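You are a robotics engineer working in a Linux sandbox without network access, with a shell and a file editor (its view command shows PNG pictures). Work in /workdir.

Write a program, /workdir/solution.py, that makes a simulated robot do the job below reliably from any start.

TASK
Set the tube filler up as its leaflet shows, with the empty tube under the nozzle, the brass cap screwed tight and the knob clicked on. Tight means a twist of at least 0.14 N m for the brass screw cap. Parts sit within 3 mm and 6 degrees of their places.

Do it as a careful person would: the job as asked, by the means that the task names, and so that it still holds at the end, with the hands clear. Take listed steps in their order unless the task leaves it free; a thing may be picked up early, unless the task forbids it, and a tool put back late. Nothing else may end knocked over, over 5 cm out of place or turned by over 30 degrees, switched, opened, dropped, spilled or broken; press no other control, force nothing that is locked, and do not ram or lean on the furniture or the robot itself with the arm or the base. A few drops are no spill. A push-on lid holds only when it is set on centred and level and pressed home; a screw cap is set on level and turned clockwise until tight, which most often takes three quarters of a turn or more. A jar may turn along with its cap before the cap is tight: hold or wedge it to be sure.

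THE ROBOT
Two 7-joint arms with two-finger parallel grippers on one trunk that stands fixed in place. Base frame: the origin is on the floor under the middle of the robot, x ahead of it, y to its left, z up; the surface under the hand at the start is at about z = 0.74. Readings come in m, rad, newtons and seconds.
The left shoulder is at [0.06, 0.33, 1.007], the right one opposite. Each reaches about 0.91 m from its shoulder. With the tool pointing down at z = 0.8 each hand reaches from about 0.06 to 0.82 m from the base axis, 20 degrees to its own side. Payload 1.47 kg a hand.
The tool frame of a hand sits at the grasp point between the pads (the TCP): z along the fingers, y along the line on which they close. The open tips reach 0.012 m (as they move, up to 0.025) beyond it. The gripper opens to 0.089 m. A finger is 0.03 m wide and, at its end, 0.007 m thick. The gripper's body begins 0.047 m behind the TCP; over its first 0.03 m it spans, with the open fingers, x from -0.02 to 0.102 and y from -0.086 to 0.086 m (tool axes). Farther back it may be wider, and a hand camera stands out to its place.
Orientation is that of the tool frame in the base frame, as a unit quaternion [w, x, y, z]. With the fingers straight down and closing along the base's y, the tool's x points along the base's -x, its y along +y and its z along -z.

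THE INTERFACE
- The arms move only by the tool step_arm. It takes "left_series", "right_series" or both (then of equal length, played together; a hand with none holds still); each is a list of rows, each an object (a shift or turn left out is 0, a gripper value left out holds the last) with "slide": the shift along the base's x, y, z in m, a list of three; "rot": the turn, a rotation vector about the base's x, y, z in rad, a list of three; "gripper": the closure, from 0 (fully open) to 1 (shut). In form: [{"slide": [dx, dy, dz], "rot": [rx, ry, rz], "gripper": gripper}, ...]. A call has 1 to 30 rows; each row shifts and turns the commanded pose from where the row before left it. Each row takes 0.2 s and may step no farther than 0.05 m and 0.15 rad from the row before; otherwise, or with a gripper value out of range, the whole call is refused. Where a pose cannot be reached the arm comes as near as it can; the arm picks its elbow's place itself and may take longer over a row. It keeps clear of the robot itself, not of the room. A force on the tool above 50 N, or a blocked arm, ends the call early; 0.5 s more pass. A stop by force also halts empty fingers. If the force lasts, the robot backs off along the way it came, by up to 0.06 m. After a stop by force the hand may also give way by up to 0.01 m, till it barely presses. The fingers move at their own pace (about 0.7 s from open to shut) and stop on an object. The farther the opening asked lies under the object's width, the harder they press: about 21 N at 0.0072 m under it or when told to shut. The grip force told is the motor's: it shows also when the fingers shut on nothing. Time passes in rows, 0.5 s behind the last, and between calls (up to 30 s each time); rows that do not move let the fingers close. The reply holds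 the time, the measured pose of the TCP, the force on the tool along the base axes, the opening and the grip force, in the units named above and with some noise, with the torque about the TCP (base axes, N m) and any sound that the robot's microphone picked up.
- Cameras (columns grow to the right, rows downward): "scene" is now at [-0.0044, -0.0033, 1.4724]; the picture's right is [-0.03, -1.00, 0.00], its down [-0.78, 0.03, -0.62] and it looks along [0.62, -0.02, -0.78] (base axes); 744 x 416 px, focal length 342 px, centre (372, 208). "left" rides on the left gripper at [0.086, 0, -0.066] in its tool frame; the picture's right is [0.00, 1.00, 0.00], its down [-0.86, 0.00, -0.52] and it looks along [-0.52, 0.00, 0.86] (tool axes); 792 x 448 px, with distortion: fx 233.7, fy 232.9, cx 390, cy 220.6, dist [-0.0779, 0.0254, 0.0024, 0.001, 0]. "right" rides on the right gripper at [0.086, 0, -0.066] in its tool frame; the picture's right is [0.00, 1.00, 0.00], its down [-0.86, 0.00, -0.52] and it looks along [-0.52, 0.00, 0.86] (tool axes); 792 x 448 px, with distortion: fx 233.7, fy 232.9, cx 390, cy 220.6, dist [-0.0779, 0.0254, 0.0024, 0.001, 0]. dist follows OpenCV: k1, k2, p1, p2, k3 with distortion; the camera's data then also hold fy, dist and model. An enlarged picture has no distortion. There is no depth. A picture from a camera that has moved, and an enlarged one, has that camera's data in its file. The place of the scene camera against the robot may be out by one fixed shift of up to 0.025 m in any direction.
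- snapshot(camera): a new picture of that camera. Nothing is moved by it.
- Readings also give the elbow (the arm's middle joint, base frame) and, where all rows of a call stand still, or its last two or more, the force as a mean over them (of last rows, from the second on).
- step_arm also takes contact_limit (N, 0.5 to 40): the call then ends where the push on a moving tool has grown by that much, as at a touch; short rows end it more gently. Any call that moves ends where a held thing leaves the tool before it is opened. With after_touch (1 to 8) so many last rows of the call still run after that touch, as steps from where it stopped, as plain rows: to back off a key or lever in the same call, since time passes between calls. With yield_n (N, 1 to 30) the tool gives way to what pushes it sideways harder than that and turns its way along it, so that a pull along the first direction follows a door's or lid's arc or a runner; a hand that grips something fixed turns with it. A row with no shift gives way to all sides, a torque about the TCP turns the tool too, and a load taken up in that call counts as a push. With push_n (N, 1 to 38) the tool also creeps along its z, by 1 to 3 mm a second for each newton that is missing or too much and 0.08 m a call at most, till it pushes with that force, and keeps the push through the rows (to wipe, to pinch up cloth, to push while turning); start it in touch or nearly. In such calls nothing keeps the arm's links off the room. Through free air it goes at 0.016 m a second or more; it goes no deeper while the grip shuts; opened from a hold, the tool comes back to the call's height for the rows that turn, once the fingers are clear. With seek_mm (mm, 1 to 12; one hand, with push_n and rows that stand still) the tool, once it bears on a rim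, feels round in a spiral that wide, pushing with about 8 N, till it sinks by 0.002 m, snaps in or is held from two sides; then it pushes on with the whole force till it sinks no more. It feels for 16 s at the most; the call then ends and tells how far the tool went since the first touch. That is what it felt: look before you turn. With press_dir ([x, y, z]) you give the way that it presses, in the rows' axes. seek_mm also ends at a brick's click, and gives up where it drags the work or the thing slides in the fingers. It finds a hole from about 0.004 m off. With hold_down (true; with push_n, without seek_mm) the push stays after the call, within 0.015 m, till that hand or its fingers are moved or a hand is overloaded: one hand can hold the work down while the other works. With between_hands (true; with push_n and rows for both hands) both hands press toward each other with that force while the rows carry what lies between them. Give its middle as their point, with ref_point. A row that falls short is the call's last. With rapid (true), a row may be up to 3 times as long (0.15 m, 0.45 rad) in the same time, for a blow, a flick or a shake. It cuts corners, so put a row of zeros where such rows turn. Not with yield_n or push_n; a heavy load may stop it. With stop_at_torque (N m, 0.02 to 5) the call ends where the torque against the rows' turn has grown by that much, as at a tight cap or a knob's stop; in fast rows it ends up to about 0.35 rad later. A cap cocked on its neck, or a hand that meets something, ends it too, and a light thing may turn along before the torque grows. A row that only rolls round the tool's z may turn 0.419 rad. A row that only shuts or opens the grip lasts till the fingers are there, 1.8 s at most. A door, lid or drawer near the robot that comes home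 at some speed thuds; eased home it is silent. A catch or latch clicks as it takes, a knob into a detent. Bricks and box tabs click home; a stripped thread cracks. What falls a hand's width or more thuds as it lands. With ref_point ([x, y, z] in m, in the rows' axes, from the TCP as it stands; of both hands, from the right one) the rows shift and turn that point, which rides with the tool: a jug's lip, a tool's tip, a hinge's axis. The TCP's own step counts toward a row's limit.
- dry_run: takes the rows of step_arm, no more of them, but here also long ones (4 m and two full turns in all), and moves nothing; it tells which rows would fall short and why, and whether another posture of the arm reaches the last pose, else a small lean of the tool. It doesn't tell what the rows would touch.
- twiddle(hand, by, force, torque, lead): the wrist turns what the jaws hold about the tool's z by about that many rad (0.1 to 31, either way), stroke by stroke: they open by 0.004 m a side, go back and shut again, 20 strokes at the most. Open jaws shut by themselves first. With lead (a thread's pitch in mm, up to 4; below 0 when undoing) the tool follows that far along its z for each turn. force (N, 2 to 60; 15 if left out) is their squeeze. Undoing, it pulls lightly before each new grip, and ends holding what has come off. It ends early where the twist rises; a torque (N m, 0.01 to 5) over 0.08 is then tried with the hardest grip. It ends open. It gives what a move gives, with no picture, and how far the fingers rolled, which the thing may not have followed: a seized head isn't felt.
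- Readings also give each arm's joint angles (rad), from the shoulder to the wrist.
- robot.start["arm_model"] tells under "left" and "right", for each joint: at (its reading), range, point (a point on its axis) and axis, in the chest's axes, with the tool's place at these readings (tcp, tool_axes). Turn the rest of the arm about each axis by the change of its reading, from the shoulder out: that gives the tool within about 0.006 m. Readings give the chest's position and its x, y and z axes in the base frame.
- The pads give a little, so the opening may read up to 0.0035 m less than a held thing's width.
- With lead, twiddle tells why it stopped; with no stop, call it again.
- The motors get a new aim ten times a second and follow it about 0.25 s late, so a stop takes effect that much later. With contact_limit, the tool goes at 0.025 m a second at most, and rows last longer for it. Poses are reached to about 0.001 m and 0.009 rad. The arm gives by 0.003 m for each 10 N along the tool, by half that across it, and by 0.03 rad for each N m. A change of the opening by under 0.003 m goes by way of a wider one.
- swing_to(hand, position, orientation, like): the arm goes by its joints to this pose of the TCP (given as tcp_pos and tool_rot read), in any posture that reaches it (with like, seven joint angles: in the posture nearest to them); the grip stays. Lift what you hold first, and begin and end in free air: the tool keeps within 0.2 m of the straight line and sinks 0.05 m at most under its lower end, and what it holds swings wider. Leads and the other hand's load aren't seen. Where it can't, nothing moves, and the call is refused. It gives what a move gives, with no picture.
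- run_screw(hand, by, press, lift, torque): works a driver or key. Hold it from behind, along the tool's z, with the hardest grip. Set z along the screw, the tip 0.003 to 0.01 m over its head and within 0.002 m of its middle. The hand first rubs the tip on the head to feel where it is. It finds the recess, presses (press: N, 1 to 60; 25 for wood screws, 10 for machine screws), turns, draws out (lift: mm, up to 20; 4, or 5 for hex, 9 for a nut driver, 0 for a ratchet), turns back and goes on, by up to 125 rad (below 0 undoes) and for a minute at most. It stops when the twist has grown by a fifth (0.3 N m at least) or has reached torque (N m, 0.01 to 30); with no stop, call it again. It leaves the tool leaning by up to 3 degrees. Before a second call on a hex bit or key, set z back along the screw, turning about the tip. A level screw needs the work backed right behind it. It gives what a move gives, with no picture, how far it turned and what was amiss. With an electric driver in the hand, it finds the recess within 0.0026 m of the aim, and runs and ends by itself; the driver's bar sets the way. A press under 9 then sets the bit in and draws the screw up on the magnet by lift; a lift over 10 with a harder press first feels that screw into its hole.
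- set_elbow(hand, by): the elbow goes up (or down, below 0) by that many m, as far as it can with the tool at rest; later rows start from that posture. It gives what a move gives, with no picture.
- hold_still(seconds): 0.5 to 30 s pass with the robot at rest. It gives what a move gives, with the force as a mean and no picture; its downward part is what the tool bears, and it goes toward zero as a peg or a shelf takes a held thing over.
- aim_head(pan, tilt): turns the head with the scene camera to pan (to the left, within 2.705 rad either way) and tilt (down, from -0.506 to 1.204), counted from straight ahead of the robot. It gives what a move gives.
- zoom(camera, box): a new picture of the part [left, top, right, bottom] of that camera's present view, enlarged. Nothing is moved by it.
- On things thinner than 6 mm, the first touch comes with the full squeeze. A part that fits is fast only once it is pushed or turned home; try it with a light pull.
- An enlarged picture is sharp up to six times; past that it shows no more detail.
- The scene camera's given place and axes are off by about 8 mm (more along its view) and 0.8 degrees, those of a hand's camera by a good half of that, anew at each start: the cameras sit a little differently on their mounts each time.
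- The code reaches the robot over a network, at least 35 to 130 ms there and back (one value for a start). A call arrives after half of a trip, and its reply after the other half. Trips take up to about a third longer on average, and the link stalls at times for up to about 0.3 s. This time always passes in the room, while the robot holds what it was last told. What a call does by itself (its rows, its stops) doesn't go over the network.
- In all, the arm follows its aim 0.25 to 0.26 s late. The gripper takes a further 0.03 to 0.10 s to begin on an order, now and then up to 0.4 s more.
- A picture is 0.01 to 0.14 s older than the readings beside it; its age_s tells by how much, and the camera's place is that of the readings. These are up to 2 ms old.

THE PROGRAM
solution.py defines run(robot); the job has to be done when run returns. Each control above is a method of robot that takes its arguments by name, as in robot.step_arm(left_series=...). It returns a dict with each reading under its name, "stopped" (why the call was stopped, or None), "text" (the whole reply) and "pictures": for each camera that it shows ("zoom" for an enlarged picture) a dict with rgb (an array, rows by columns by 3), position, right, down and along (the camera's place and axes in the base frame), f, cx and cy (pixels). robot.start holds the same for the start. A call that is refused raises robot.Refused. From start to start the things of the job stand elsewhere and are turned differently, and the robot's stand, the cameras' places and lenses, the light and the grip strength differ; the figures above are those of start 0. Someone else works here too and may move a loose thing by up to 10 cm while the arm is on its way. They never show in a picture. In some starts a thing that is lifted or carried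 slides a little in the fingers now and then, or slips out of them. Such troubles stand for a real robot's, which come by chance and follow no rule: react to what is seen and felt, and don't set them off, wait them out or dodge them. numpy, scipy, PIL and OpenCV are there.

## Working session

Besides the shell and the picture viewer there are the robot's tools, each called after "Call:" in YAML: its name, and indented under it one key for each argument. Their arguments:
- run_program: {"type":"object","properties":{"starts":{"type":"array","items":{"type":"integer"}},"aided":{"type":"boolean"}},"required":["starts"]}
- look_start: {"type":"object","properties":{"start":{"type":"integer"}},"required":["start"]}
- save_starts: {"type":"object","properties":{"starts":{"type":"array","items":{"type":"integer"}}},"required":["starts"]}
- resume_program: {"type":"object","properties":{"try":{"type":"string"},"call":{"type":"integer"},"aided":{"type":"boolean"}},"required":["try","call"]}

Start 0 reads:
clock: 0.0
left_tcp_pos: [0.3922, 0.2453, 1.0765]
left_tool_rot: [0.001, -0.001, 1.0, 0.0]
left_ft_force: [-0.2, -0.5, -0.2]
left_wrist_torque: [-0.04, -0.01, 0.02]
left_finger_gap: 0.0889
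left_grasp_force: 0.0
left_joint angles: [1.44, -0.784, -0.789, 2.131, -0.527, 1.614, -2.347]
left_elbow: [0.0743, 0.5164, 1.2415]
right_tcp_pos: [0.3669, -0.1369, 1.1094]
right_tool_rot: [0.0, 0.0, 1.0, 0.0]
right_ft_force: [0.2, -0.4, -0.2]
right_wrist_torque: [-0.02, -0.04, 0.0]
right_finger_gap: 0.0885
right_grasp_force: 0.1
right_joint angles: [1.019, -0.412, -0.351, 2.005, -0.138, 1.525, -2.442]
right_elbow: [0.0382, -0.3998, 1.294]
chest position: [-0.0, 0.0, 1.0069]
chest axes: [[1.0, 0.0004, 0.0], [-0.0004, 1.0, 0.0], [0.0, 0.0, 1.0]]
head pan, tilt: [-0.033, 0.899]
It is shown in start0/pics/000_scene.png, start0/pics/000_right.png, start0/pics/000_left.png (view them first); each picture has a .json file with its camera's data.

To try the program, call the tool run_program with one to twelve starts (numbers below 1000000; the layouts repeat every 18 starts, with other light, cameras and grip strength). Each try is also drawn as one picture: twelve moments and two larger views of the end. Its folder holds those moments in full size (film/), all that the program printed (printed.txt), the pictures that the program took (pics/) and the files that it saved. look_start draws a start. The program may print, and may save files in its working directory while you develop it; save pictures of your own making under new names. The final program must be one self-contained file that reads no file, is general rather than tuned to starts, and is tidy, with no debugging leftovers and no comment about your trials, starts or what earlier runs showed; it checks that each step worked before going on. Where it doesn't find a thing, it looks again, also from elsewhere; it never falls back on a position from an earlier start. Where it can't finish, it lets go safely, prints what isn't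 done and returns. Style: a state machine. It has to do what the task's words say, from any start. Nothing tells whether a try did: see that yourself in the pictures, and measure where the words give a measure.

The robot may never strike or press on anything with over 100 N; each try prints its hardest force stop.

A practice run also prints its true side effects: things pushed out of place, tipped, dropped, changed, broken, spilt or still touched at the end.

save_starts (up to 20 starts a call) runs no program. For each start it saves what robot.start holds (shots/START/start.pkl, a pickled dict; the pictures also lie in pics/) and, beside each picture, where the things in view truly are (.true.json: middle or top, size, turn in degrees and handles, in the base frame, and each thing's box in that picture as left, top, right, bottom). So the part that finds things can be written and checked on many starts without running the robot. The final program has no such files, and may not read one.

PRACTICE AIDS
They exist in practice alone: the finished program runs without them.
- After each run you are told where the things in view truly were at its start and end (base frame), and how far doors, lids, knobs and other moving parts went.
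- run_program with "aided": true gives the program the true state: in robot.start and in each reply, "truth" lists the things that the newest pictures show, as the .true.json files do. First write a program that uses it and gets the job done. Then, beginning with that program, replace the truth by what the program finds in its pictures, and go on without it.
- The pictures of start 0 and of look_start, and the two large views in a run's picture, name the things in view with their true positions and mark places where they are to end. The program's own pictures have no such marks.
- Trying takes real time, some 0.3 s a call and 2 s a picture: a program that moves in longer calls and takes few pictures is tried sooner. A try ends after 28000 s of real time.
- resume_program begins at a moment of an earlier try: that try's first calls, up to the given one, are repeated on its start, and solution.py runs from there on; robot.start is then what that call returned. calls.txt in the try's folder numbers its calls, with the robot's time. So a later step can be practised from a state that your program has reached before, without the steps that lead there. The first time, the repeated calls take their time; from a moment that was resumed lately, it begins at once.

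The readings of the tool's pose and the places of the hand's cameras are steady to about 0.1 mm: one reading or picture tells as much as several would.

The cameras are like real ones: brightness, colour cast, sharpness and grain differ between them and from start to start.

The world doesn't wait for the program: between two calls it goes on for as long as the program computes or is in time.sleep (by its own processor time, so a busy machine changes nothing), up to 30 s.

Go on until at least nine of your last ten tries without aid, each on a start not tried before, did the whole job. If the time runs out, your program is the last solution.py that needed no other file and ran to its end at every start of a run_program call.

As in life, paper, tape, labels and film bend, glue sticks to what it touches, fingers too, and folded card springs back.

```bash
cd /workdir; ls -laR . | head -50; cat start0/pics/*.json
```

```text
.:
total 16
drwxr-xr-x  4 agent agent 4096 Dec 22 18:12 .
drwxr-xr-x 22 root  root  4096 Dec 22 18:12 ..
drwxr-xr-x  2 agent agent 4096 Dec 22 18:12 pics
drwxr-xr-x  3 agent agent 4096 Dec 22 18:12 start0

./pics:
total 8
drwxr-xr-x 2 agent agent 4096 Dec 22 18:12 .
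drwxr-xr-x 4 agent agent 4096 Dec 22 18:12 ..

./start0:
total 12
drwxr-xr-x 3 agent agent 4096 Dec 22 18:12 .
drwxr-xr-x 4 agent agent 4096 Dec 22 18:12 ..
drwxr-xr-x 2 agent agent 4096 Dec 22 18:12 pics

./start0/pics:
total 1204
drwxr-xr-x 2 agent agent   4096 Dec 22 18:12 .
drwxr-xr-x 3 agent agent   4096 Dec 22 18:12 ..
-rw-r--r-- 1 agent agent    272 Jan  1  1970 000_left.json
-rw-r--r-- 1 agent agent 397701 Jan  1  1970 000_left.png
-rw-r--r-- 1 agent agent    273 Jan  1  1970 000_right.json
-rw-r--r-- 1 agent agent 410272 Jan  1  1970 000_right.png
-rw-r--r-- 1 agent agent    200 Jan  1  1970 000_scene.json
-rw-r--r-- 1 agent agent 395888 Jan  1  1970 000_scene.png
{"position": [0.3064, 0.2454, 1.1429], "right": [-0.0012, 1.0, 0.0007], "down": [0.8541, 0.0006, 0.5202], "along": [0.5202, 0.0013, -0.8541], "f": 233.7, "cx": 390.0, "cy": 220.6, "fy": 232.9, "dist": [-0.0779, 0.0254, 0.0024, 0.001, 0], "model": "radial", "age_s": 0.031}{"position": [0.2798, -0.1374, 1.1768], "right": [-0.0002, 1.0, 0.0004], "down": [0.8551, 0.0001, 0.5184], "along": [0.5184, 0.0005, -0.8551], "f": 233.7, "cx": 390.0, "cy": 220.6, "fy": 232.9, "dist": [-0.0779, 0.0254, 0.0024, 0.001, 0], "model": "radial", "age_s": 0.031}{"position": [-0.0044, -0.0033, 1.4724], "right": [-0.0335, -0.9994, 0.0], "down": [-0.7823, 0.0262, -0.6223], "along": [0.622, -0.0208, -0.7828], "f": 341.6, "cx": 372.0, "cy": 208.0, "age_s": 0.016}
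```

View /workdir/start0/pics/000_scene.png

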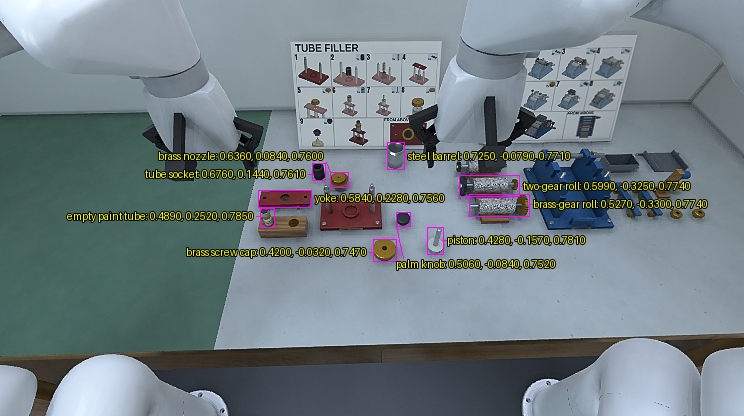

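View /workdir/start0/pics/000_right.png

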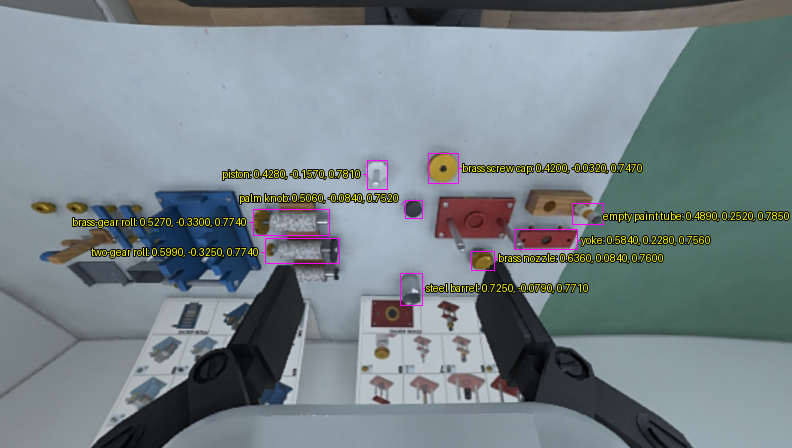

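View /workdir/start0/pics/000_left.png

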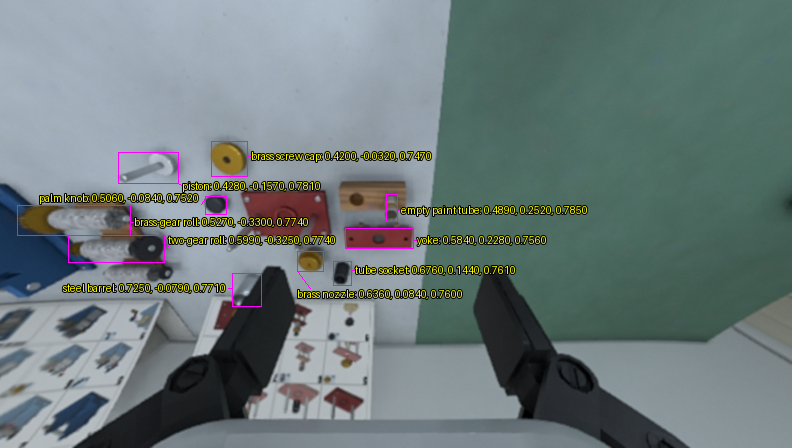

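Call:
save_starts:
  starts: [0,1,2,3,4,5,6,7,8,9,10,11,12,13,14,15,16,17]

```text
shots/0: start.pkl, pics/000_scene.true.json, pics/000_right.true.json, pics/000_left.true.json
shots/1: start.pkl, pics/000_scene.true.json, pics/000_right.true.json, pics/000_left.true.json
shots/2: start.pkl, pics/000_scene.true.json, pics/000_right.true.json, pics/000_left.true.json
shots/3: start.pkl, pics/000_scene.true.json, pics/000_right.true.json, pics/000_left.true.json
shots/4: start.pkl, pics/000_scene.true.json, pics/000_right.true.json, pics/000_left.true.json
shots/5: start.pkl, pics/000_scene.true.json, pics/000_right.true.json, pics/000_left.true.json
shots/6: start.pkl, pics/000_scene.true.json, pics/000_right.true.json, pics/000_left.true.json
shots/7: start.pkl, pics/000_scene.true.json, pics/000_right.true.json, pics/000_left.true.json
shots/8: start.pkl, pics/000_scene.true.json, pics/000_right.true.json, pics/000_left.true.json
shots/9: start.pkl, pics/000_scene.true.json, pics/000_right.true.json, pics/000_left.true.json
shots/10: start.pkl, pics/000_scene.true.json, pics/000_right.true.json, pics/000_left.true.json
shots/11: start.pkl, pics/000_scene.true.json, pics/000_right.true.json, pics/000_left.true.json
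shots/12: start.pkl, pics/000_scene.true.json, pics/000_right.true.json, pics/000_left.true.json
shots/13: start.pkl, pics/000_scene.true.json, pics/000_right.true.json, pics/000_left.true.json
shots/14: start.pkl, pics/000_scene.true.json, pics/000_right.true.json, pics/000_left.true.json
shots/15: start.pkl, pics/000_scene.true.json, pics/000_right.true.json, pics/000_left.true.json
shots/16: start.pkl, pics/000_scene.true.json, pics/000_right.true.json, pics/000_left.true.json
shots/17: start.pkl, pics/000_scene.true.json, pics/000_right.true.json, pics/000_left.true.json
```

```bash
cd /workdir; ls -R shots | head -40; cat shots/0/pics/*scene*.true.json; nproc; free -g; python3 -c "import cv2, numpy, scipy, sys; print(cv2.__version__, numpy.__version__, scipy.__version__, sys.version)"; pip list 2>/dev/null
```

```text
shots:
0
1
10
11
12
13
14
15
16
17
2
3
4
5
6
7
8
9

shots/0:
pics
start.pkl

shots/0/pics:
000_left.json
000_left.png
000_left.true.json
000_right.json
000_right.png
000_right.true.json
000_scene.json
000_scene.png
000_scene.true.json

shots/1:
pics
start.pkl

shots/1/pics:
{"time_s": 0.0, "things": [{"name": "tube socket", "centre": [0.676, 0.144, 0.761], "size": [0.032, 0.032, 0.042], "yaw": -179.0, "tilt": 0, "foot_top_z": [0.74, 0.782], "box": [312, 163, 325, 180]}, {"name": "empty paint tube", "centre": [0.489, 0.252, 0.785], "size": [0.02, 0.02, 0.082], "yaw": -90.0, "tilt": 0, "foot_top_z": [0.744, 0.826], "box": [260, 208, 274, 227]}, {"name": "yoke", "centre": [0.584, 0.228, 0.756], "size": [0.136, 0.048, 0.008], "yaw": -90.0, "tilt": 0, "foot_top_z": [0.752, 0.76], "box": [258, 190, 311, 207]}, {"name": "brass nozzle", "centre": [0.636, 0.084, 0.76], "size": [0.052, 0.052, 0.041], "yaw": 84.0, "tilt": 0, "foot_top_z": [0.74, 0.781], "box":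 [330, 172, 348, 187]}, {"name": "steel barrel", "centre": [0.725, -0.079, 0.771], "size": [0.046, 0.046, 0.062], "yaw": 121.0, "tilt": 0, "foot_top_z": [0.74, 0.802], "box": [387, 142, 404, 169]}, {"name": "piston", "centre": [0.428, -0.157, 0.781], "size": [0.039, 0.039, 0.082], "yaw": 27.0, "tilt": 0, "foot_top_z": [0.74, 0.822], "box": [427, 227, 443, 254]}, {"name": "brass screw cap", "centre": [0.42, -0.032, 0.747], "size": [0.056, 0.056, 0.015], "yaw": 75.0, "tilt": 0, "foot_top_z": [0.74, 0.755], "box": [373, 239, 396, 261]}, {"name": "palm knob", "centre": [0.506, -0.084, 0.752], "size": [0.036, 0.036, 0.024], "yaw": -19.0, "tilt": 0, "foot_top_z": [0.74, 0.764], "box": [396, 212, 410, 226]}, {"name": "brass-gear roll", "centre": [0.527, -0.33, 0.774], "size": [0.143, 0.053, 0.053], "yaw": -90.0, "tilt": 0, "foot_top_z": [0.748, 0.8], "box": [469, 194, 529, 216]}, {"name": "two-gear roll", "centre": [0.599, -0.325, 0.774], "size": [0.154, 0.053, 0.053], "yaw": -90.0, "tilt": 0, "foot_top_z": [0.748, 0.8], "box": [459, 175, 519, 196]}]}2
               total        used        free      shared  buff/cache   available
Mem:               3           0           3           0           0           3
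Swap:              0           0           0
4.12.0 2.3.5 1.16.1 3.13.15 (main, Aug  5 2026, 12:25:43) [GCC 15.3.0]
```

```bash
cd /workdir; cat > /tmp/m.py <<'E'
import json,pickle,glob
from PIL import Image
import numpy as np
for s in range(18):
    T={}
    for c in ['scene','left','right']:
        for t in json.load(open(f'shots/{s}/pics/000_{c}.true.json'))['things']:
            T[t['name']]=t
    print('---',s)
    for n,t in sorted(T.items()):
        print('   ',n,t['centre'],t['size'],t['yaw'],t['tilt'],t['foot_top_z'],[ (k,v) for k,v in t.items() if k not in('name','centre','size','yaw','tilt','foot_top_z','box')])
for k in range(3):
    M=Image.new('RGB',(744*2,416*3))
    for i in range(6):
        M.paste(Image.open(f'shots/{k*6+i}/pics/000_scene.png'),(744*(i%2),416*(i//2)))
    M.save(f'/tmp/mont{k}.png')
d=pickle.load(open('shots/0/start.pkl','rb'))
for k,v in d.items():
    if k!='pictures': print(k,repr(v)[:3000])
print({k:(v if k!='rgb' else v.shape) for k,v in d['pictures']['left'].items()})
E
python3 /tmp/m.py
```

```text
--- 0
    brass nozzle [0.636, 0.084, 0.76] [0.052, 0.052, 0.041] 84.0 0 [0.74, 0.781] []
    brass screw cap [0.42, -0.032, 0.747] [0.056, 0.056, 0.015] 75.0 0 [0.74, 0.755] []
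    brass-gear roll [0.527, -0.33, 0.774] [0.143, 0.053, 0.053] -90.0 0 [0.748, 0.8] []
    empty paint tube [0.489, 0.252, 0.785] [0.02, 0.02, 0.082] -90.0 0 [0.744, 0.826] []
    palm knob [0.506, -0.084, 0.752] [0.036, 0.036, 0.024] -19.0 0 [0.74, 0.764] []
    piston [0.428, -0.157, 0.781] [0.039, 0.039, 0.082] 27.0 0 [0.74, 0.822] []
    steel barrel [0.725, -0.079, 0.771] [0.046, 0.046, 0.062] 121.0 0 [0.74, 0.802] []
    tube socket [0.676, 0.144, 0.761] [0.032, 0.032, 0.042] -179.0 0 [0.74, 0.782] []
    two-gear roll [0.599, -0.325, 0.774] [0.154, 0.053, 0.053] -90.0 0 [0.748, 0.8] []
    yoke [0.584, 0.228, 0.756] [0.136, 0.048, 0.008] -90.0 0 [0.752, 0.76] []
--- 1
    brass nozzle [0.697, -0.081, 0.76] [0.052, 0.052, 0.041] -78.0 0 [0.74, 0.781] []
    brass screw cap [0.789, 0.015, 0.747] [0.056, 0.056, 0.015] 111.0 0 [0.74, 0.755] []
    empty paint tube [0.589, 0.152, 0.785] [0.02, 0.02, 0.082] -90.0 0 [0.744, 0.826] []
    palm knob [0.551, -0.022, 0.752] [0.036, 0.036, 0.024] -61.0 0 [0.74, 0.764] []
    piston [0.786, -0.065, 0.781] [0.039, 0.039, 0.082] 114.0 0 [0.74, 0.822] []
    steel barrel [0.557, -0.21, 0.771] [0.046, 0.046, 0.062] 63.0 0 [0.74, 0.802] []
    tube socket [0.487, 0.11, 0.761] [0.032, 0.032, 0.042] -55.0 0 [0.74, 0.782] []
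    yoke [0.684, 0.128, 0.756] [0.136, 0.048, 0.008] -90.0 0 [0.752, 0.76] []
--- 2
    black-gear roll [0.721, -0.372, 0.774] [0.143, 0.04, 0.04] -90.0 0 [0.754, 0.794] []
    brass nozzle [0.377, 0.0, 0.76] [0.052, 0.052, 0.041] 47.0 0 [0.74, 0.781] []
    brass screw cap [0.718, -0.014, 0.747] [0.056, 0.056, 0.015] 180.0 0 [0.74, 0.755] []
    brass-gear roll [0.577, -0.38, 0.774] [0.143, 0.053, 0.053] -90.0 0 [0.748, 0.8] []
    empty paint tube [0.539, 0.202, 0.785] [0.02, 0.02, 0.082] -90.0 0 [0.744, 0.826] []
    palm knob [0.585, -0.251, 0.752] [0.036, 0.036, 0.024] -24.0 0 [0.74, 0.764] []
    piston [0.459, -0.231, 0.781] [0.039, 0.039, 0.082] 167.0 0 [0.74, 0.822] []
    steel barrel [0.635, -0.153, 0.771] [0.046, 0.046, 0.062] 179.0 0 [0.74, 0.802] []
    tube socket [0.729, -0.102, 0.761] [0.032, 0.032, 0.042] -151.0 0 [0.74, 0.782] []
    two-gear roll [0.649, -0.375, 0.774] [0.154, 0.053, 0.053] -90.0 0 [0.748, 0.8] []
    yoke [0.634, 0.178, 0.756] [0.136, 0.048, 0.008] -90.0 0 [0.752, 0.76] []
--- 3
    brass nozzle [0.529, 0.196, 0.76] [0.052, 0.052, 0.041] 23.0 26 [0.727, 0.794] []
    brass screw cap [0.406, 0.157, 0.747] [0.056, 0.056, 0.015] -130.0 0 [0.74, 0.755] []
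    brass-gear roll [0.577, -0.28, 0.774] [0.143, 0.053, 0.053] -90.0 0 [0.748, 0.8] []
    empty paint tube [0.539, 0.302, 0.785] [0.02, 0.02, 0.082] -90.0 0 [0.744, 0.826] []
    palm knob [0.567, -0.038, 0.752] [0.036, 0.036, 0.024] -14.0 0 [0.74, 0.764] []
    piston [0.718, 0.047, 0.781] [0.039, 0.039, 0.082] -114.0 0 [0.74, 0.822] []
    steel barrel [0.687, -0.115, 0.771] [0.046, 0.046, 0.062] 162.0 0 [0.74, 0.802] []
    tube socket [0.566, 0.389, 0.761] [0.032, 0.032, 0.042] -135.0 0 [0.74, 0.782] []
    yoke [0.634, 0.278, 0.756] [0.136, 0.048, 0.008] -90.0 0 [0.752, 0.76] []
--- 4
    black-gear roll [0.671, -0.372, 0.774] [0.143, 0.04, 0.04] -90.0 0 [0.754, 0.794] []
    brass nozzle [0.556, 0.301, 0.76] [0.052, 0.052, 0.041] 129.0 0 [0.74, 0.781] []
    brass screw cap [0.386, -0.119, 0.747] [0.056, 0.056, 0.015] 42.0 0 [0.74, 0.755] []
    brass-gear roll [0.527, -0.38, 0.774] [0.143, 0.053, 0.053] -90.0 0 [0.748, 0.8] []
    empty paint tube [0.489, 0.202, 0.785] [0.02, 0.02, 0.082] -90.0 0 [0.744, 0.826] []
    palm knob [0.401, 0.035, 0.752] [0.036, 0.036, 0.024] 74.0 0 [0.74, 0.764] []
    piston [0.562, -0.164, 0.781] [0.039, 0.039, 0.082] -33.0 0 [0.74, 0.822] []
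    steel barrel [0.639, 0.048, 0.771] [0.046, 0.046, 0.062] -70.0 0 [0.74, 0.802] []
    tube socket [0.675, -0.051, 0.761] [0.032, 0.032, 0.042] -168.0 0 [0.74, 0.782] []
    two-gear roll [0.599, -0.375, 0.774] [0.154, 0.053, 0.053] -90.0 0 [0.748, 0.8] []
    yoke [0.584, 0.178, 0.756] [0.136, 0.048, 0.008] -90.0 0 [0.752, 0.76] []
--- 5
    brass nozzle [0.686, 0.129, 0.76] [0.052, 0.052, 0.041] 64.0 0 [0.74, 0.781] []
    brass screw cap [0.533, -0.179, 0.747] [0.056, 0.056, 0.015] 64.0 0 [0.74, 0.755] []
    brass-gear roll [0.527, -0.38, 0.774] [0.143, 0.053, 0.053] -90.0 0 [0.748, 0.8] []
    empty paint tube [0.489, 0.202, 0.785] [0.02, 0.02, 0.082] -90.0 0 [0.744, 0.826] []
    palm knob [0.436, 0.077, 0.752] [0.036, 0.036, 0.024] -81.0 0 [0.74, 0.764] []
    piston [0.368, -0.121, 0.781] [0.039, 0.039, 0.082] 91.0 0 [0.74, 0.822] []
    steel barrel [0.653, -0.114, 0.771] [0.046, 0.046, 0.062] 170.0 0 [0.74, 0.802] []
    tube socket [0.441, -0.054, 0.761] [0.032, 0.032, 0.042] 140.0 0 [0.74, 0.782] []
    yoke [0.584, 0.178, 0.756] [0.136, 0.048, 0.008] -90.0 0 [0.752, 0.76] []
--- 6
    brass nozzle [0.42, -0.019, 0.76] [0.052, 0.052, 0.041] -166.0 0 [0.74, 0.781] []
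    brass screw cap [0.711, -0.069, 0.747] [0.056, 0.056, 0.015] 138.0 0 [0.74, 0.755] []
    brass-gear roll [0.577, -0.43, 0.774] [0.143, 0.053, 0.053] -90.0 0 [0.748, 0.8] []
    empty paint tube [0.539, 0.152, 0.785] [0.02, 0.02, 0.082] -90.0 0 [0.744, 0.826] []
    palm knob [0.495, 0.022, 0.752] [0.036, 0.036, 0.024] 80.0 0 [0.74, 0.764] []
    piston [0.639, -0.249, 0.781] [0.039, 0.039, 0.082] -172.0 0 [0.74, 0.822] []
    steel barrel [0.42, -0.132, 0.771] [0.046, 0.046, 0.062] 119.0 0 [0.74, 0.802] []
    tube socket [0.724, 0.066, 0.761] [0.032, 0.032, 0.042] -47.0 0 [0.74, 0.782] []
    yoke [0.634, 0.128, 0.756] [0.136, 0.048, 0.008] -90.0 0 [0.752, 0.76] []
--- 7
    black-gear roll [0.671, -0.372, 0.774] [0.143, 0.04, 0.04] -90.0 0 [0.754, 0.794] []
    brass nozzle [0.626, 0.029, 0.76] [0.052, 0.052, 0.041] 140.0 0 [0.74, 0.781] []
    brass screw cap [0.622, -0.091, 0.747] [0.056, 0.056, 0.015] -11.0 0 [0.74, 0.755] []
    brass-gear roll [0.527, -0.38, 0.774] [0.143, 0.053, 0.053] -90.0 0 [0.748, 0.8] []
    empty paint tube [0.489, 0.202, 0.785] [0.02, 0.02, 0.082] -90.0 0 [0.744, 0.826] []
    palm knob [0.373, -0.017, 0.752] [0.036, 0.036, 0.024] -125.0 0 [0.74, 0.764] []
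    piston [0.445, -0.168, 0.781] [0.039, 0.039, 0.082] -85.0 0 [0.74, 0.822] []
    steel barrel [0.542, -0.217, 0.771] [0.046, 0.046, 0.062] 46.0 0 [0.74, 0.802] []
    tube socket [0.413, 0.114, 0.761] [0.032, 0.032, 0.042] -170.0 0 [0.74, 0.782] []
    two-gear roll [0.599, -0.375, 0.774] [0.154, 0.053, 0.053] -90.0 0 [0.748, 0.8] []
    yoke [0.584, 0.178, 0.756] [0.136, 0.048, 0.008] -90.0 0 [0.752, 0.76] []
--- 8
    brass nozzle [0.378, -0.107, 0.76] [0.052, 0.052, 0.041] 78.0 0 [0.74, 0.781] []
    brass screw cap [0.432, -0.004, 0.747] [0.056, 0.056, 0.015] -170.0 0 [0.74, 0.755] []
    brass-gear roll [0.577, -0.43, 0.774] [0.143, 0.053, 0.053] -90.0 0 [0.748, 0.8] []
    empty paint tube [0.539, 0.152, 0.785] [0.02, 0.02, 0.082] -90.0 0 [0.744, 0.826] []
    palm knob [0.754, -0.115, 0.752] [0.036, 0.036, 0.024] -109.0 0 [0.74, 0.764] []
    piston [0.688, -0.086, 0.781] [0.039, 0.039, 0.082] -65.0 0 [0.74, 0.822] []
    steel barrel [0.661, -0.285, 0.771] [0.046, 0.046, 0.062] -134.0 0 [0.74, 0.802] []
    tube socket [0.7, 0.242, 0.761] [0.032, 0.032, 0.042] 21.0 0 [0.74, 0.782] []
    two-gear roll [0.649, -0.425, 0.774] [0.154, 0.053, 0.053] -90.0 0 [0.748, 0.8] []
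    yoke [0.634, 0.128, 0.756] [0.136, 0.048, 0.008] -90.0 0 [0.752, 0.76] []
--- 9
    brass nozzle [0.677, 0.019, 0.76] [0.052, 0.052, 0.041] -51.0 0 [0.74, 0.781] []
    brass screw cap [0.445, 0.005, 0.747] [0.056, 0.056, 0.015] -83.0 0 [0.74, 0.755] []
    brass-gear roll [0.527, -0.43, 0.774] [0.143, 0.053, 0.053] -90.0 0 [0.748, 0.8] []
    empty paint tube [0.489, 0.152, 0.785] [0.02, 0.02, 0.082] -90.0 0 [0.744, 0.826] []
    palm knob [0.355, -0.239, 0.752] [0.036, 0.036, 0.024] 30.0 0 [0.74, 0.764] []
    piston [0.659, -0.111, 0.781] [0.039, 0.039, 0.082] 2.0 0 [0.74, 0.822] []
    steel barrel [0.45, -0.183, 0.771] [0.046, 0.046, 0.062] 7.0 0 [0.74, 0.802] []
    tube socket [0.611, 0.235, 0.761] [0.032, 0.032, 0.042] 87.0 0 [0.74, 0.782] []
    two-gear roll [0.599, -0.425, 0.774] [0.154, 0.053, 0.053] -90.0 0 [0.748, 0.8] []
    yoke [0.584, 0.128, 0.756] [0.136, 0.048, 0.008] -90.0 0 [0.752, 0.76] []
--- 10
    brass nozzle [0.452, 0.254, 0.76] [0.052, 0.052, 0.041] -28.0 0 [0.74, 0.781] []
    brass screw cap [0.466, -0.291, 0.747] [0.056, 0.056, 0.015] -164.0 0 [0.74, 0.755] []
    empty paint tube [0.489, 0.152, 0.785] [0.02, 0.02, 0.082] -90.0 0 [0.744, 0.826] []
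    palm knob [0.677, -0.068, 0.752] [0.036, 0.036, 0.024] -157.0 0 [0.74, 0.764] []
    piston [0.407, -0.073, 0.781] [0.039, 0.039, 0.082] -126.0 0 [0.74, 0.822] []
    steel barrel [0.425, 0.093, 0.771] [0.046, 0.046, 0.062] -132.0 0 [0.74, 0.802] []
    tube socket [0.661, 0.092, 0.761] [0.032, 0.032, 0.042] -138.0 0 [0.74, 0.782] []
    yoke [0.584, 0.128, 0.756] [0.136, 0.048, 0.008] -90.0 0 [0.752, 0.76] []
--- 11
    black-gear roll [0.671, -0.372, 0.774] [0.143, 0.04, 0.04] -90.0 0 [0.754, 0.794] []
    brass nozzle [0.465, 0.047, 0.76] [0.052, 0.052, 0.041] -140.0 0 [0.74, 0.781] []
    brass screw cap [0.649, 0.038, 0.747] [0.056, 0.056, 0.015] 77.0 0 [0.74, 0.755] []
    brass-gear roll [0.527, -0.38, 0.774] [0.143, 0.053, 0.053] -90.0 0 [0.748, 0.8] []
    empty paint tube [0.489, 0.202, 0.785] [0.02, 0.02, 0.082] -90.0 0 [0.744, 0.826] []
    palm knob [0.49, -0.188, 0.752] [0.036, 0.036, 0.024] 112.0 0 [0.74, 0.764] []
    piston [0.683, -0.095, 0.781] [0.039, 0.039, 0.082] 180.0 0 [0.74, 0.822] []
    steel barrel [0.676, -0.211, 0.771] [0.046, 0.046, 0.062] 98.0 0 [0.74, 0.802] []
    tube socket [0.73, 0.005, 0.761] [0.032, 0.032, 0.042] -94.0 0 [0.74, 0.782] []
    two-gear roll [0.599, -0.375, 0.774] [0.154, 0.053, 0.053] -90.0 0 [0.748, 0.8] []
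    yoke [0.584, 0.178, 0.756] [0.136, 0.048, 0.008] -90.0 0 [0.752, 0.76] []
--- 12
    brass nozzle [0.593, -0.091, 0.76] [0.052, 0.052, 0.041] -72.0 0 [0.74, 0.781] []
    brass screw cap [0.41, -0.063, 0.747] [0.056, 0.056, 0.015] 14.0 0 [0.74, 0.755] []
    brass-gear roll [0.527, -0.48, 0.774] [0.143, 0.053, 0.053] -90.0 0 [0.748, 0.8] []
    empty paint tube [0.489, 0.102, 0.785] [0.02, 0.02, 0.082] -90.0 0 [0.744, 0.826] []
    palm knob [0.49, -0.23, 0.752] [0.036, 0.036, 0.024] 175.0 0 [0.74, 0.764] []
    piston [0.666, -0.05, 0.781] [0.039, 0.039, 0.082] -20.0 0 [0.74, 0.822] []
    steel barrel [0.642, -0.204, 0.771] [0.046, 0.046, 0.062] 130.0 0 [0.74, 0.802] []
    tube socket [0.689, 0.153, 0.761] [0.032, 0.032, 0.042] 14.0 0 [0.74, 0.782] []
    two-gear roll [0.599, -0.475, 0.774] [0.154, 0.053, 0.053] -90.0 0 [0.748, 0.8] []
    yoke [0.584, 0.078, 0.756] [0.136, 0.048, 0.008] -90.0 0 [0.752, 0.76] []
--- 13
    brass nozzle [0.348, 0.014, 0.76] [0.052, 0.052, 0.041] -136.0 0 [0.74, 0.781] []
    brass screw cap [0.454, -0.208, 0.747] [0.056, 0.056, 0.015] 31.0 0 [0.74, 0.755] []
    empty paint tube [0.489, 0.202, 0.785] [0.02, 0.02, 0.082] -90.0 0 [0.744, 0.826] []
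    palm knob [0.655, -0.019, 0.752] [0.036, 0.036, 0.024] -60.0 0 [0.74, 0.764] []
    piston [0.434, 0.019, 0.781] [0.039, 0.039, 0.082] -62.0 0 [0.74, 0.822] []
    steel barrel [0.632, -0.124, 0.771] [0.046, 0.046, 0.062] 179.0 0 [0.74, 0.802] []
    tube socket [0.697, 0.149, 0.761] [0.032, 0.032, 0.042] -30.0 0 [0.74, 0.782] []
    yoke [0.584, 0.178, 0.756] [0.136, 0.048, 0.008] -90.0 0 [0.752, 0.76] []
--- 14
    black-gear roll [0.671, -0.372, 0.774] [0.143, 0.04, 0.04] -90.0 0 [0.754, 0.794] []
    brass nozzle [0.371, 0.191, 0.76] [0.052, 0.052, 0.041] 114.0 0 [0.74, 0.781] []
    brass screw cap [0.671, -0.081, 0.747] [0.056, 0.056, 0.015] 143.0 0 [0.74, 0.755] []
    brass-gear roll [0.527, -0.38, 0.774] [0.143, 0.053, 0.053] -90.0 0 [0.748, 0.8] []
    empty paint tube [0.489, 0.202, 0.785] [0.02, 0.02, 0.082] -90.0 0 [0.744, 0.826] []
    palm knob [0.651, -0.206, 0.752] [0.036, 0.036, 0.024] -105.0 0 [0.74, 0.764] []
    piston [0.407, -0.083, 0.781] [0.039, 0.039, 0.082] 68.0 0 [0.74, 0.822] []
    steel barrel [0.343, -0.168, 0.771] [0.046, 0.046, 0.062] 127.0 0 [0.74, 0.802] []
    tube socket [0.377, 0.095, 0.761] [0.032, 0.032, 0.042] -154.0 0 [0.74, 0.782] []
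    two-gear roll [0.599, -0.375, 0.774] [0.154, 0.053, 0.053] -90.0 0 [0.748, 0.8] []
    yoke [0.584, 0.178, 0.756] [0.136, 0.048, 0.008] -90.0 0 [0.752, 0.76] []
--- 15
    brass nozzle [0.432, 0.038, 0.76] [0.052, 0.052, 0.041] 19.0 0 [0.74, 0.781] []
    brass screw cap [0.473, -0.144, 0.747] [0.056, 0.056, 0.015] -180.0 0 [0.74, 0.755] []
    empty paint tube [0.489, 0.202, 0.785] [0.02, 0.02, 0.082] -90.0 0 [0.744, 0.826] []
    palm knob [0.604, -0.008, 0.752] [0.036, 0.036, 0.024] -52.0 0 [0.74, 0.764] []
    piston [0.389, -0.318, 0.781] [0.039, 0.039, 0.082] 123.0 0 [0.74, 0.822] []
    steel barrel [0.671, 0.172, 0.771] [0.046, 0.046, 0.062] 120.0 0 [0.74, 0.802] []
    tube socket [0.671, -0.136, 0.761] [0.032, 0.032, 0.042] 30.0 0 [0.74, 0.782] []
    yoke [0.584, 0.178, 0.756] [0.136, 0.048, 0.008] -90.0 0 [0.752, 0.76] []
--- 16
    brass nozzle [0.596, 0.058, 0.76] [0.052, 0.052, 0.041] 18.0 0 [0.74, 0.781] []
    brass screw cap [0.649, -0.062, 0.747] [0.056, 0.056, 0.015] -59.0 0 [0.74, 0.755] []
    brass-gear roll [0.527, -0.33, 0.774] [0.143, 0.053, 0.053] -90.0 0 [0.748, 0.8] []
    empty paint tube [0.489, 0.252, 0.785] [0.02, 0.02, 0.082] -90.0 0 [0.744, 0.826] []
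    palm knob [0.51, -0.139, 0.752] [0.036, 0.036, 0.024] 67.0 0 [0.74, 0.764] []
    piston [0.385, 0.014, 0.781] [0.039, 0.039, 0.082] -120.0 0 [0.74, 0.822] []
    steel barrel [0.673, 0.021, 0.771] [0.046, 0.046, 0.062] 75.0 0 [0.74, 0.802] []
    tube socket [0.693, 0.162, 0.761] [0.032, 0.032, 0.042] -135.0 0 [0.74, 0.782] []
    two-gear roll [0.599, -0.325, 0.774] [0.154, 0.053, 0.053] -90.0 0 [0.748, 0.8] []
    yoke [0.584, 0.228, 0.756] [0.136, 0.048, 0.008] -90.0 0 [0.752, 0.76] []
--- 17
    brass nozzle [0.655, 0.057, 0.76] [0.052, 0.052, 0.041] 24.0 0 [0.74, 0.781] []
    brass screw cap [0.4, 0.092, 0.747] [0.056, 0.056, 0.015] 170.0 0 [0.74, 0.755] []
    brass-gear roll [0.527, -0.33, 0.774] [0.143, 0.053, 0.053] -90.0 0 [0.748, 0.8] []
    empty paint tube [0.489, 0.252, 0.785] [0.02, 0.02, 0.082] -90.0 0 [0.744, 0.826] []
    palm knob [0.422, -0.079, 0.752] [0.036, 0.036, 0.024] 34.0 0 [0.74, 0.764] []
    piston [0.491, -0.114, 0.781] [0.039, 0.039, 0.082] -121.0 0 [0.74, 0.822] []
    steel barrel [0.678, -0.067, 0.771] [0.046, 0.046, 0.062] -76.0 0 [0.74, 0.802] []
    tube socket [0.419, 0.204, 0.761] [0.032, 0.032, 0.042] 75.0 0 [0.74, 0.782] []
    yoke [0.584, 0.228, 0.756] [0.136, 0.048, 0.008] -90.0 0 [0.752, 0.76] []
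stopped None
text 'clock: 0.0\nleft_tcp_pos: [0.3922, 0.2453, 1.0765]\nleft_tool_rot: [0.001, -0.001, 1.0, 0.0]\nleft_ft_force: [-0.2, -0.5, -0.2]\nleft_wrist_torque: [-0.04, -0.01, 0.02]\nleft_finger_gap: 0.0889\nleft_grasp_force: 0.0\nleft_joint angles: [1.44, -0.784, -0.789, 2.131, -0.527, 1.614, -2.347]\nleft_elbow: [0.0743, 0.5164, 1.2415]\nright_tcp_pos: [0.3669, -0.1369, 1.1094]\nright_tool_rot: [0.0, 0.0, 1.0, 0.0]\nright_ft_force: [0.2, -0.4, -0.2]\nright_wrist_torque: [-0.02, -0.04, 0.0]\nright_finger_gap: 0.0885\nright_grasp_force: 0.1\nright_joint angles: [1.019, -0.412, -0.351, 2.005, -0.138, 1.525, -2.442]\nright_elbow: [0.0382, -0.3998, 1.294]\nchest position: [-0.0, 0.0, 1.0069]\nchest axes: [[1.0, 0.0004, 0.0], [-0.0004, 1.0, 0.0], [0.0, 0.0, 1.0]]\nhead pan, tilt: [-0.033, 0.899]'
clock 0.0
left_tcp_pos [0.3922, 0.2453, 1.0765]
left_tool_rot [0.001, -0.001, 1.0, 0.0]
left_ft_force [-0.2, -0.5, -0.2]
left_wrist_torque [-0.04, -0.01, 0.02]
left_finger_gap 0.0889
left_grasp_force 0.0
left_joint angles [1.44, -0.784, -0.789, 2.131, -0.527, 1.614, -2.347]
left_elbow [0.0743, 0.5164, 1.2415]
right_tcp_pos [0.3669, -0.1369, 1.1094]
right_tool_rot [0.0, 0.0, 1.0, 0.0]
right_ft_force [0.2, -0.4, -0.2]
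right_wrist_torque [-0.02, -0.04, 0.0]
right_finger_gap 0.0885
right_grasp_force 0.1
right_joint angles [1.019, -0.412, -0.351, 2.005, -0.138, 1.525, -2.442]
right_elbow [0.0382, -0.3998, 1.294]
chest position [-0.0, 0.0, 1.0069]
chest axes [[1.0, 0.0004, 0.0], [-0.0004, 1.0, 0.0], [0.0, 0.0, 1.0]]
head pan, tilt [-0.033, 0.899]
arm_model {'left': {'at': [1.43937, -0.7833, -0.78837, 2.1307, -0.52657, 1.61513, -2.3466], 'range': [[-3.05433, 3.05433], [-2.02458, 2.05949], [-3.05433, 3.05433], [-0.05236, 3.15905], [-3.05433, 3.05433], [-1.65806, 3.10669], [-3.05433, 3.05433]], 'point': [[0.06, 0.33, 0.0], [0.06, 0.33, 0.0], [0.0329, 0.535, 0.2076], [0.0732, 0.5138, 0.2337], [0.3387, 0.2992, 0.3162], [0.3387, 0.2992, 0.3162], [0.3921, 0.2451, 0.2193]], 'axis': [[0.0, 0.0, -1.0], [0.9914, 0.1311, 0.0], [0.0925, -0.6995, -0.7086], [0.6331, 0.5906, -0.5004], [-0.7003, 0.7124, -0.0452], [0.7131, 0.7011, 0.0019], [-0.0019, -0.0007, 1.0]], 'slides': [False, False, False, False, False, False, False], 'tcp': [0.3924, 0.2452, 0.0695], 'tool_axes': [[-1.0, -0.0011, -0.0019], [-0.0011, 1.0, 0.0007], [0.0019, 0.0007, -1.0]]}, 'right': {'at': [1.0184, -0.41155, -0.35133, 2.00591, -0.13823, 1.52507, -2.44137], 'range': [[-3.05433, 3.05433], [-2.02458, 2.05949], [-3.05433, 3.05433], [-0.05236, 3.15905], [-3.05433, 3.05433], [-1.65806, 3.10669], [-3.05433, 3.05433]], 'point': [[0.06, -0.33, 0.0], [0.06, -0.33, 0.0], [-0.0015, -0.4298, 0.2685], [0.0376, -0.4008, 0.2883], [0.3087, -0.1861, 0.3493], [0.3087, -0.1861, 0.3493], [0.3668, -0.1371, 0.2523]], 'axis': [[0.0, 0.0, 1.0], [-0.8513, 0.5247, 0.0], [-0.2099, -0.3406, 0.9165], [-0.6337, 0.7612, 0.1377], [0.7636, 0.644, -0.0457], [-0.6447, 0.7644, 0.0], [0.0, 0.0, -1.0]], 'slides': [False, False, False, False, False, False, False], 'tcp': [0.3668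, -0.1371, 0.1025], 'tool_axes': [[-1.0, -0.0004, 0.0], [-0.0004, 1.0, 0.0], [0.0, 0.0, -1.0]]}}
{'position': array([0.3064, 0.2454, 1.1429]), 'right': array([-1.2e-03,  1.0e+00,  7.0e-04]), 'down': array([8.541e-01, 6.000e-04, 5.202e-01]), 'along': array([ 0.5202,  0.0013, -0.8541]), 'f': 233.7, 'cx': 390.0, 'cy': 220.6, 'fy': 232.9, 'dist': array([-0.0779,  0.0254,  0.0024,  0.001 ,  0.    ]), 'model': 'radial', 'age_s': 0.031, 'rgb': (448, 792, 3)}
```

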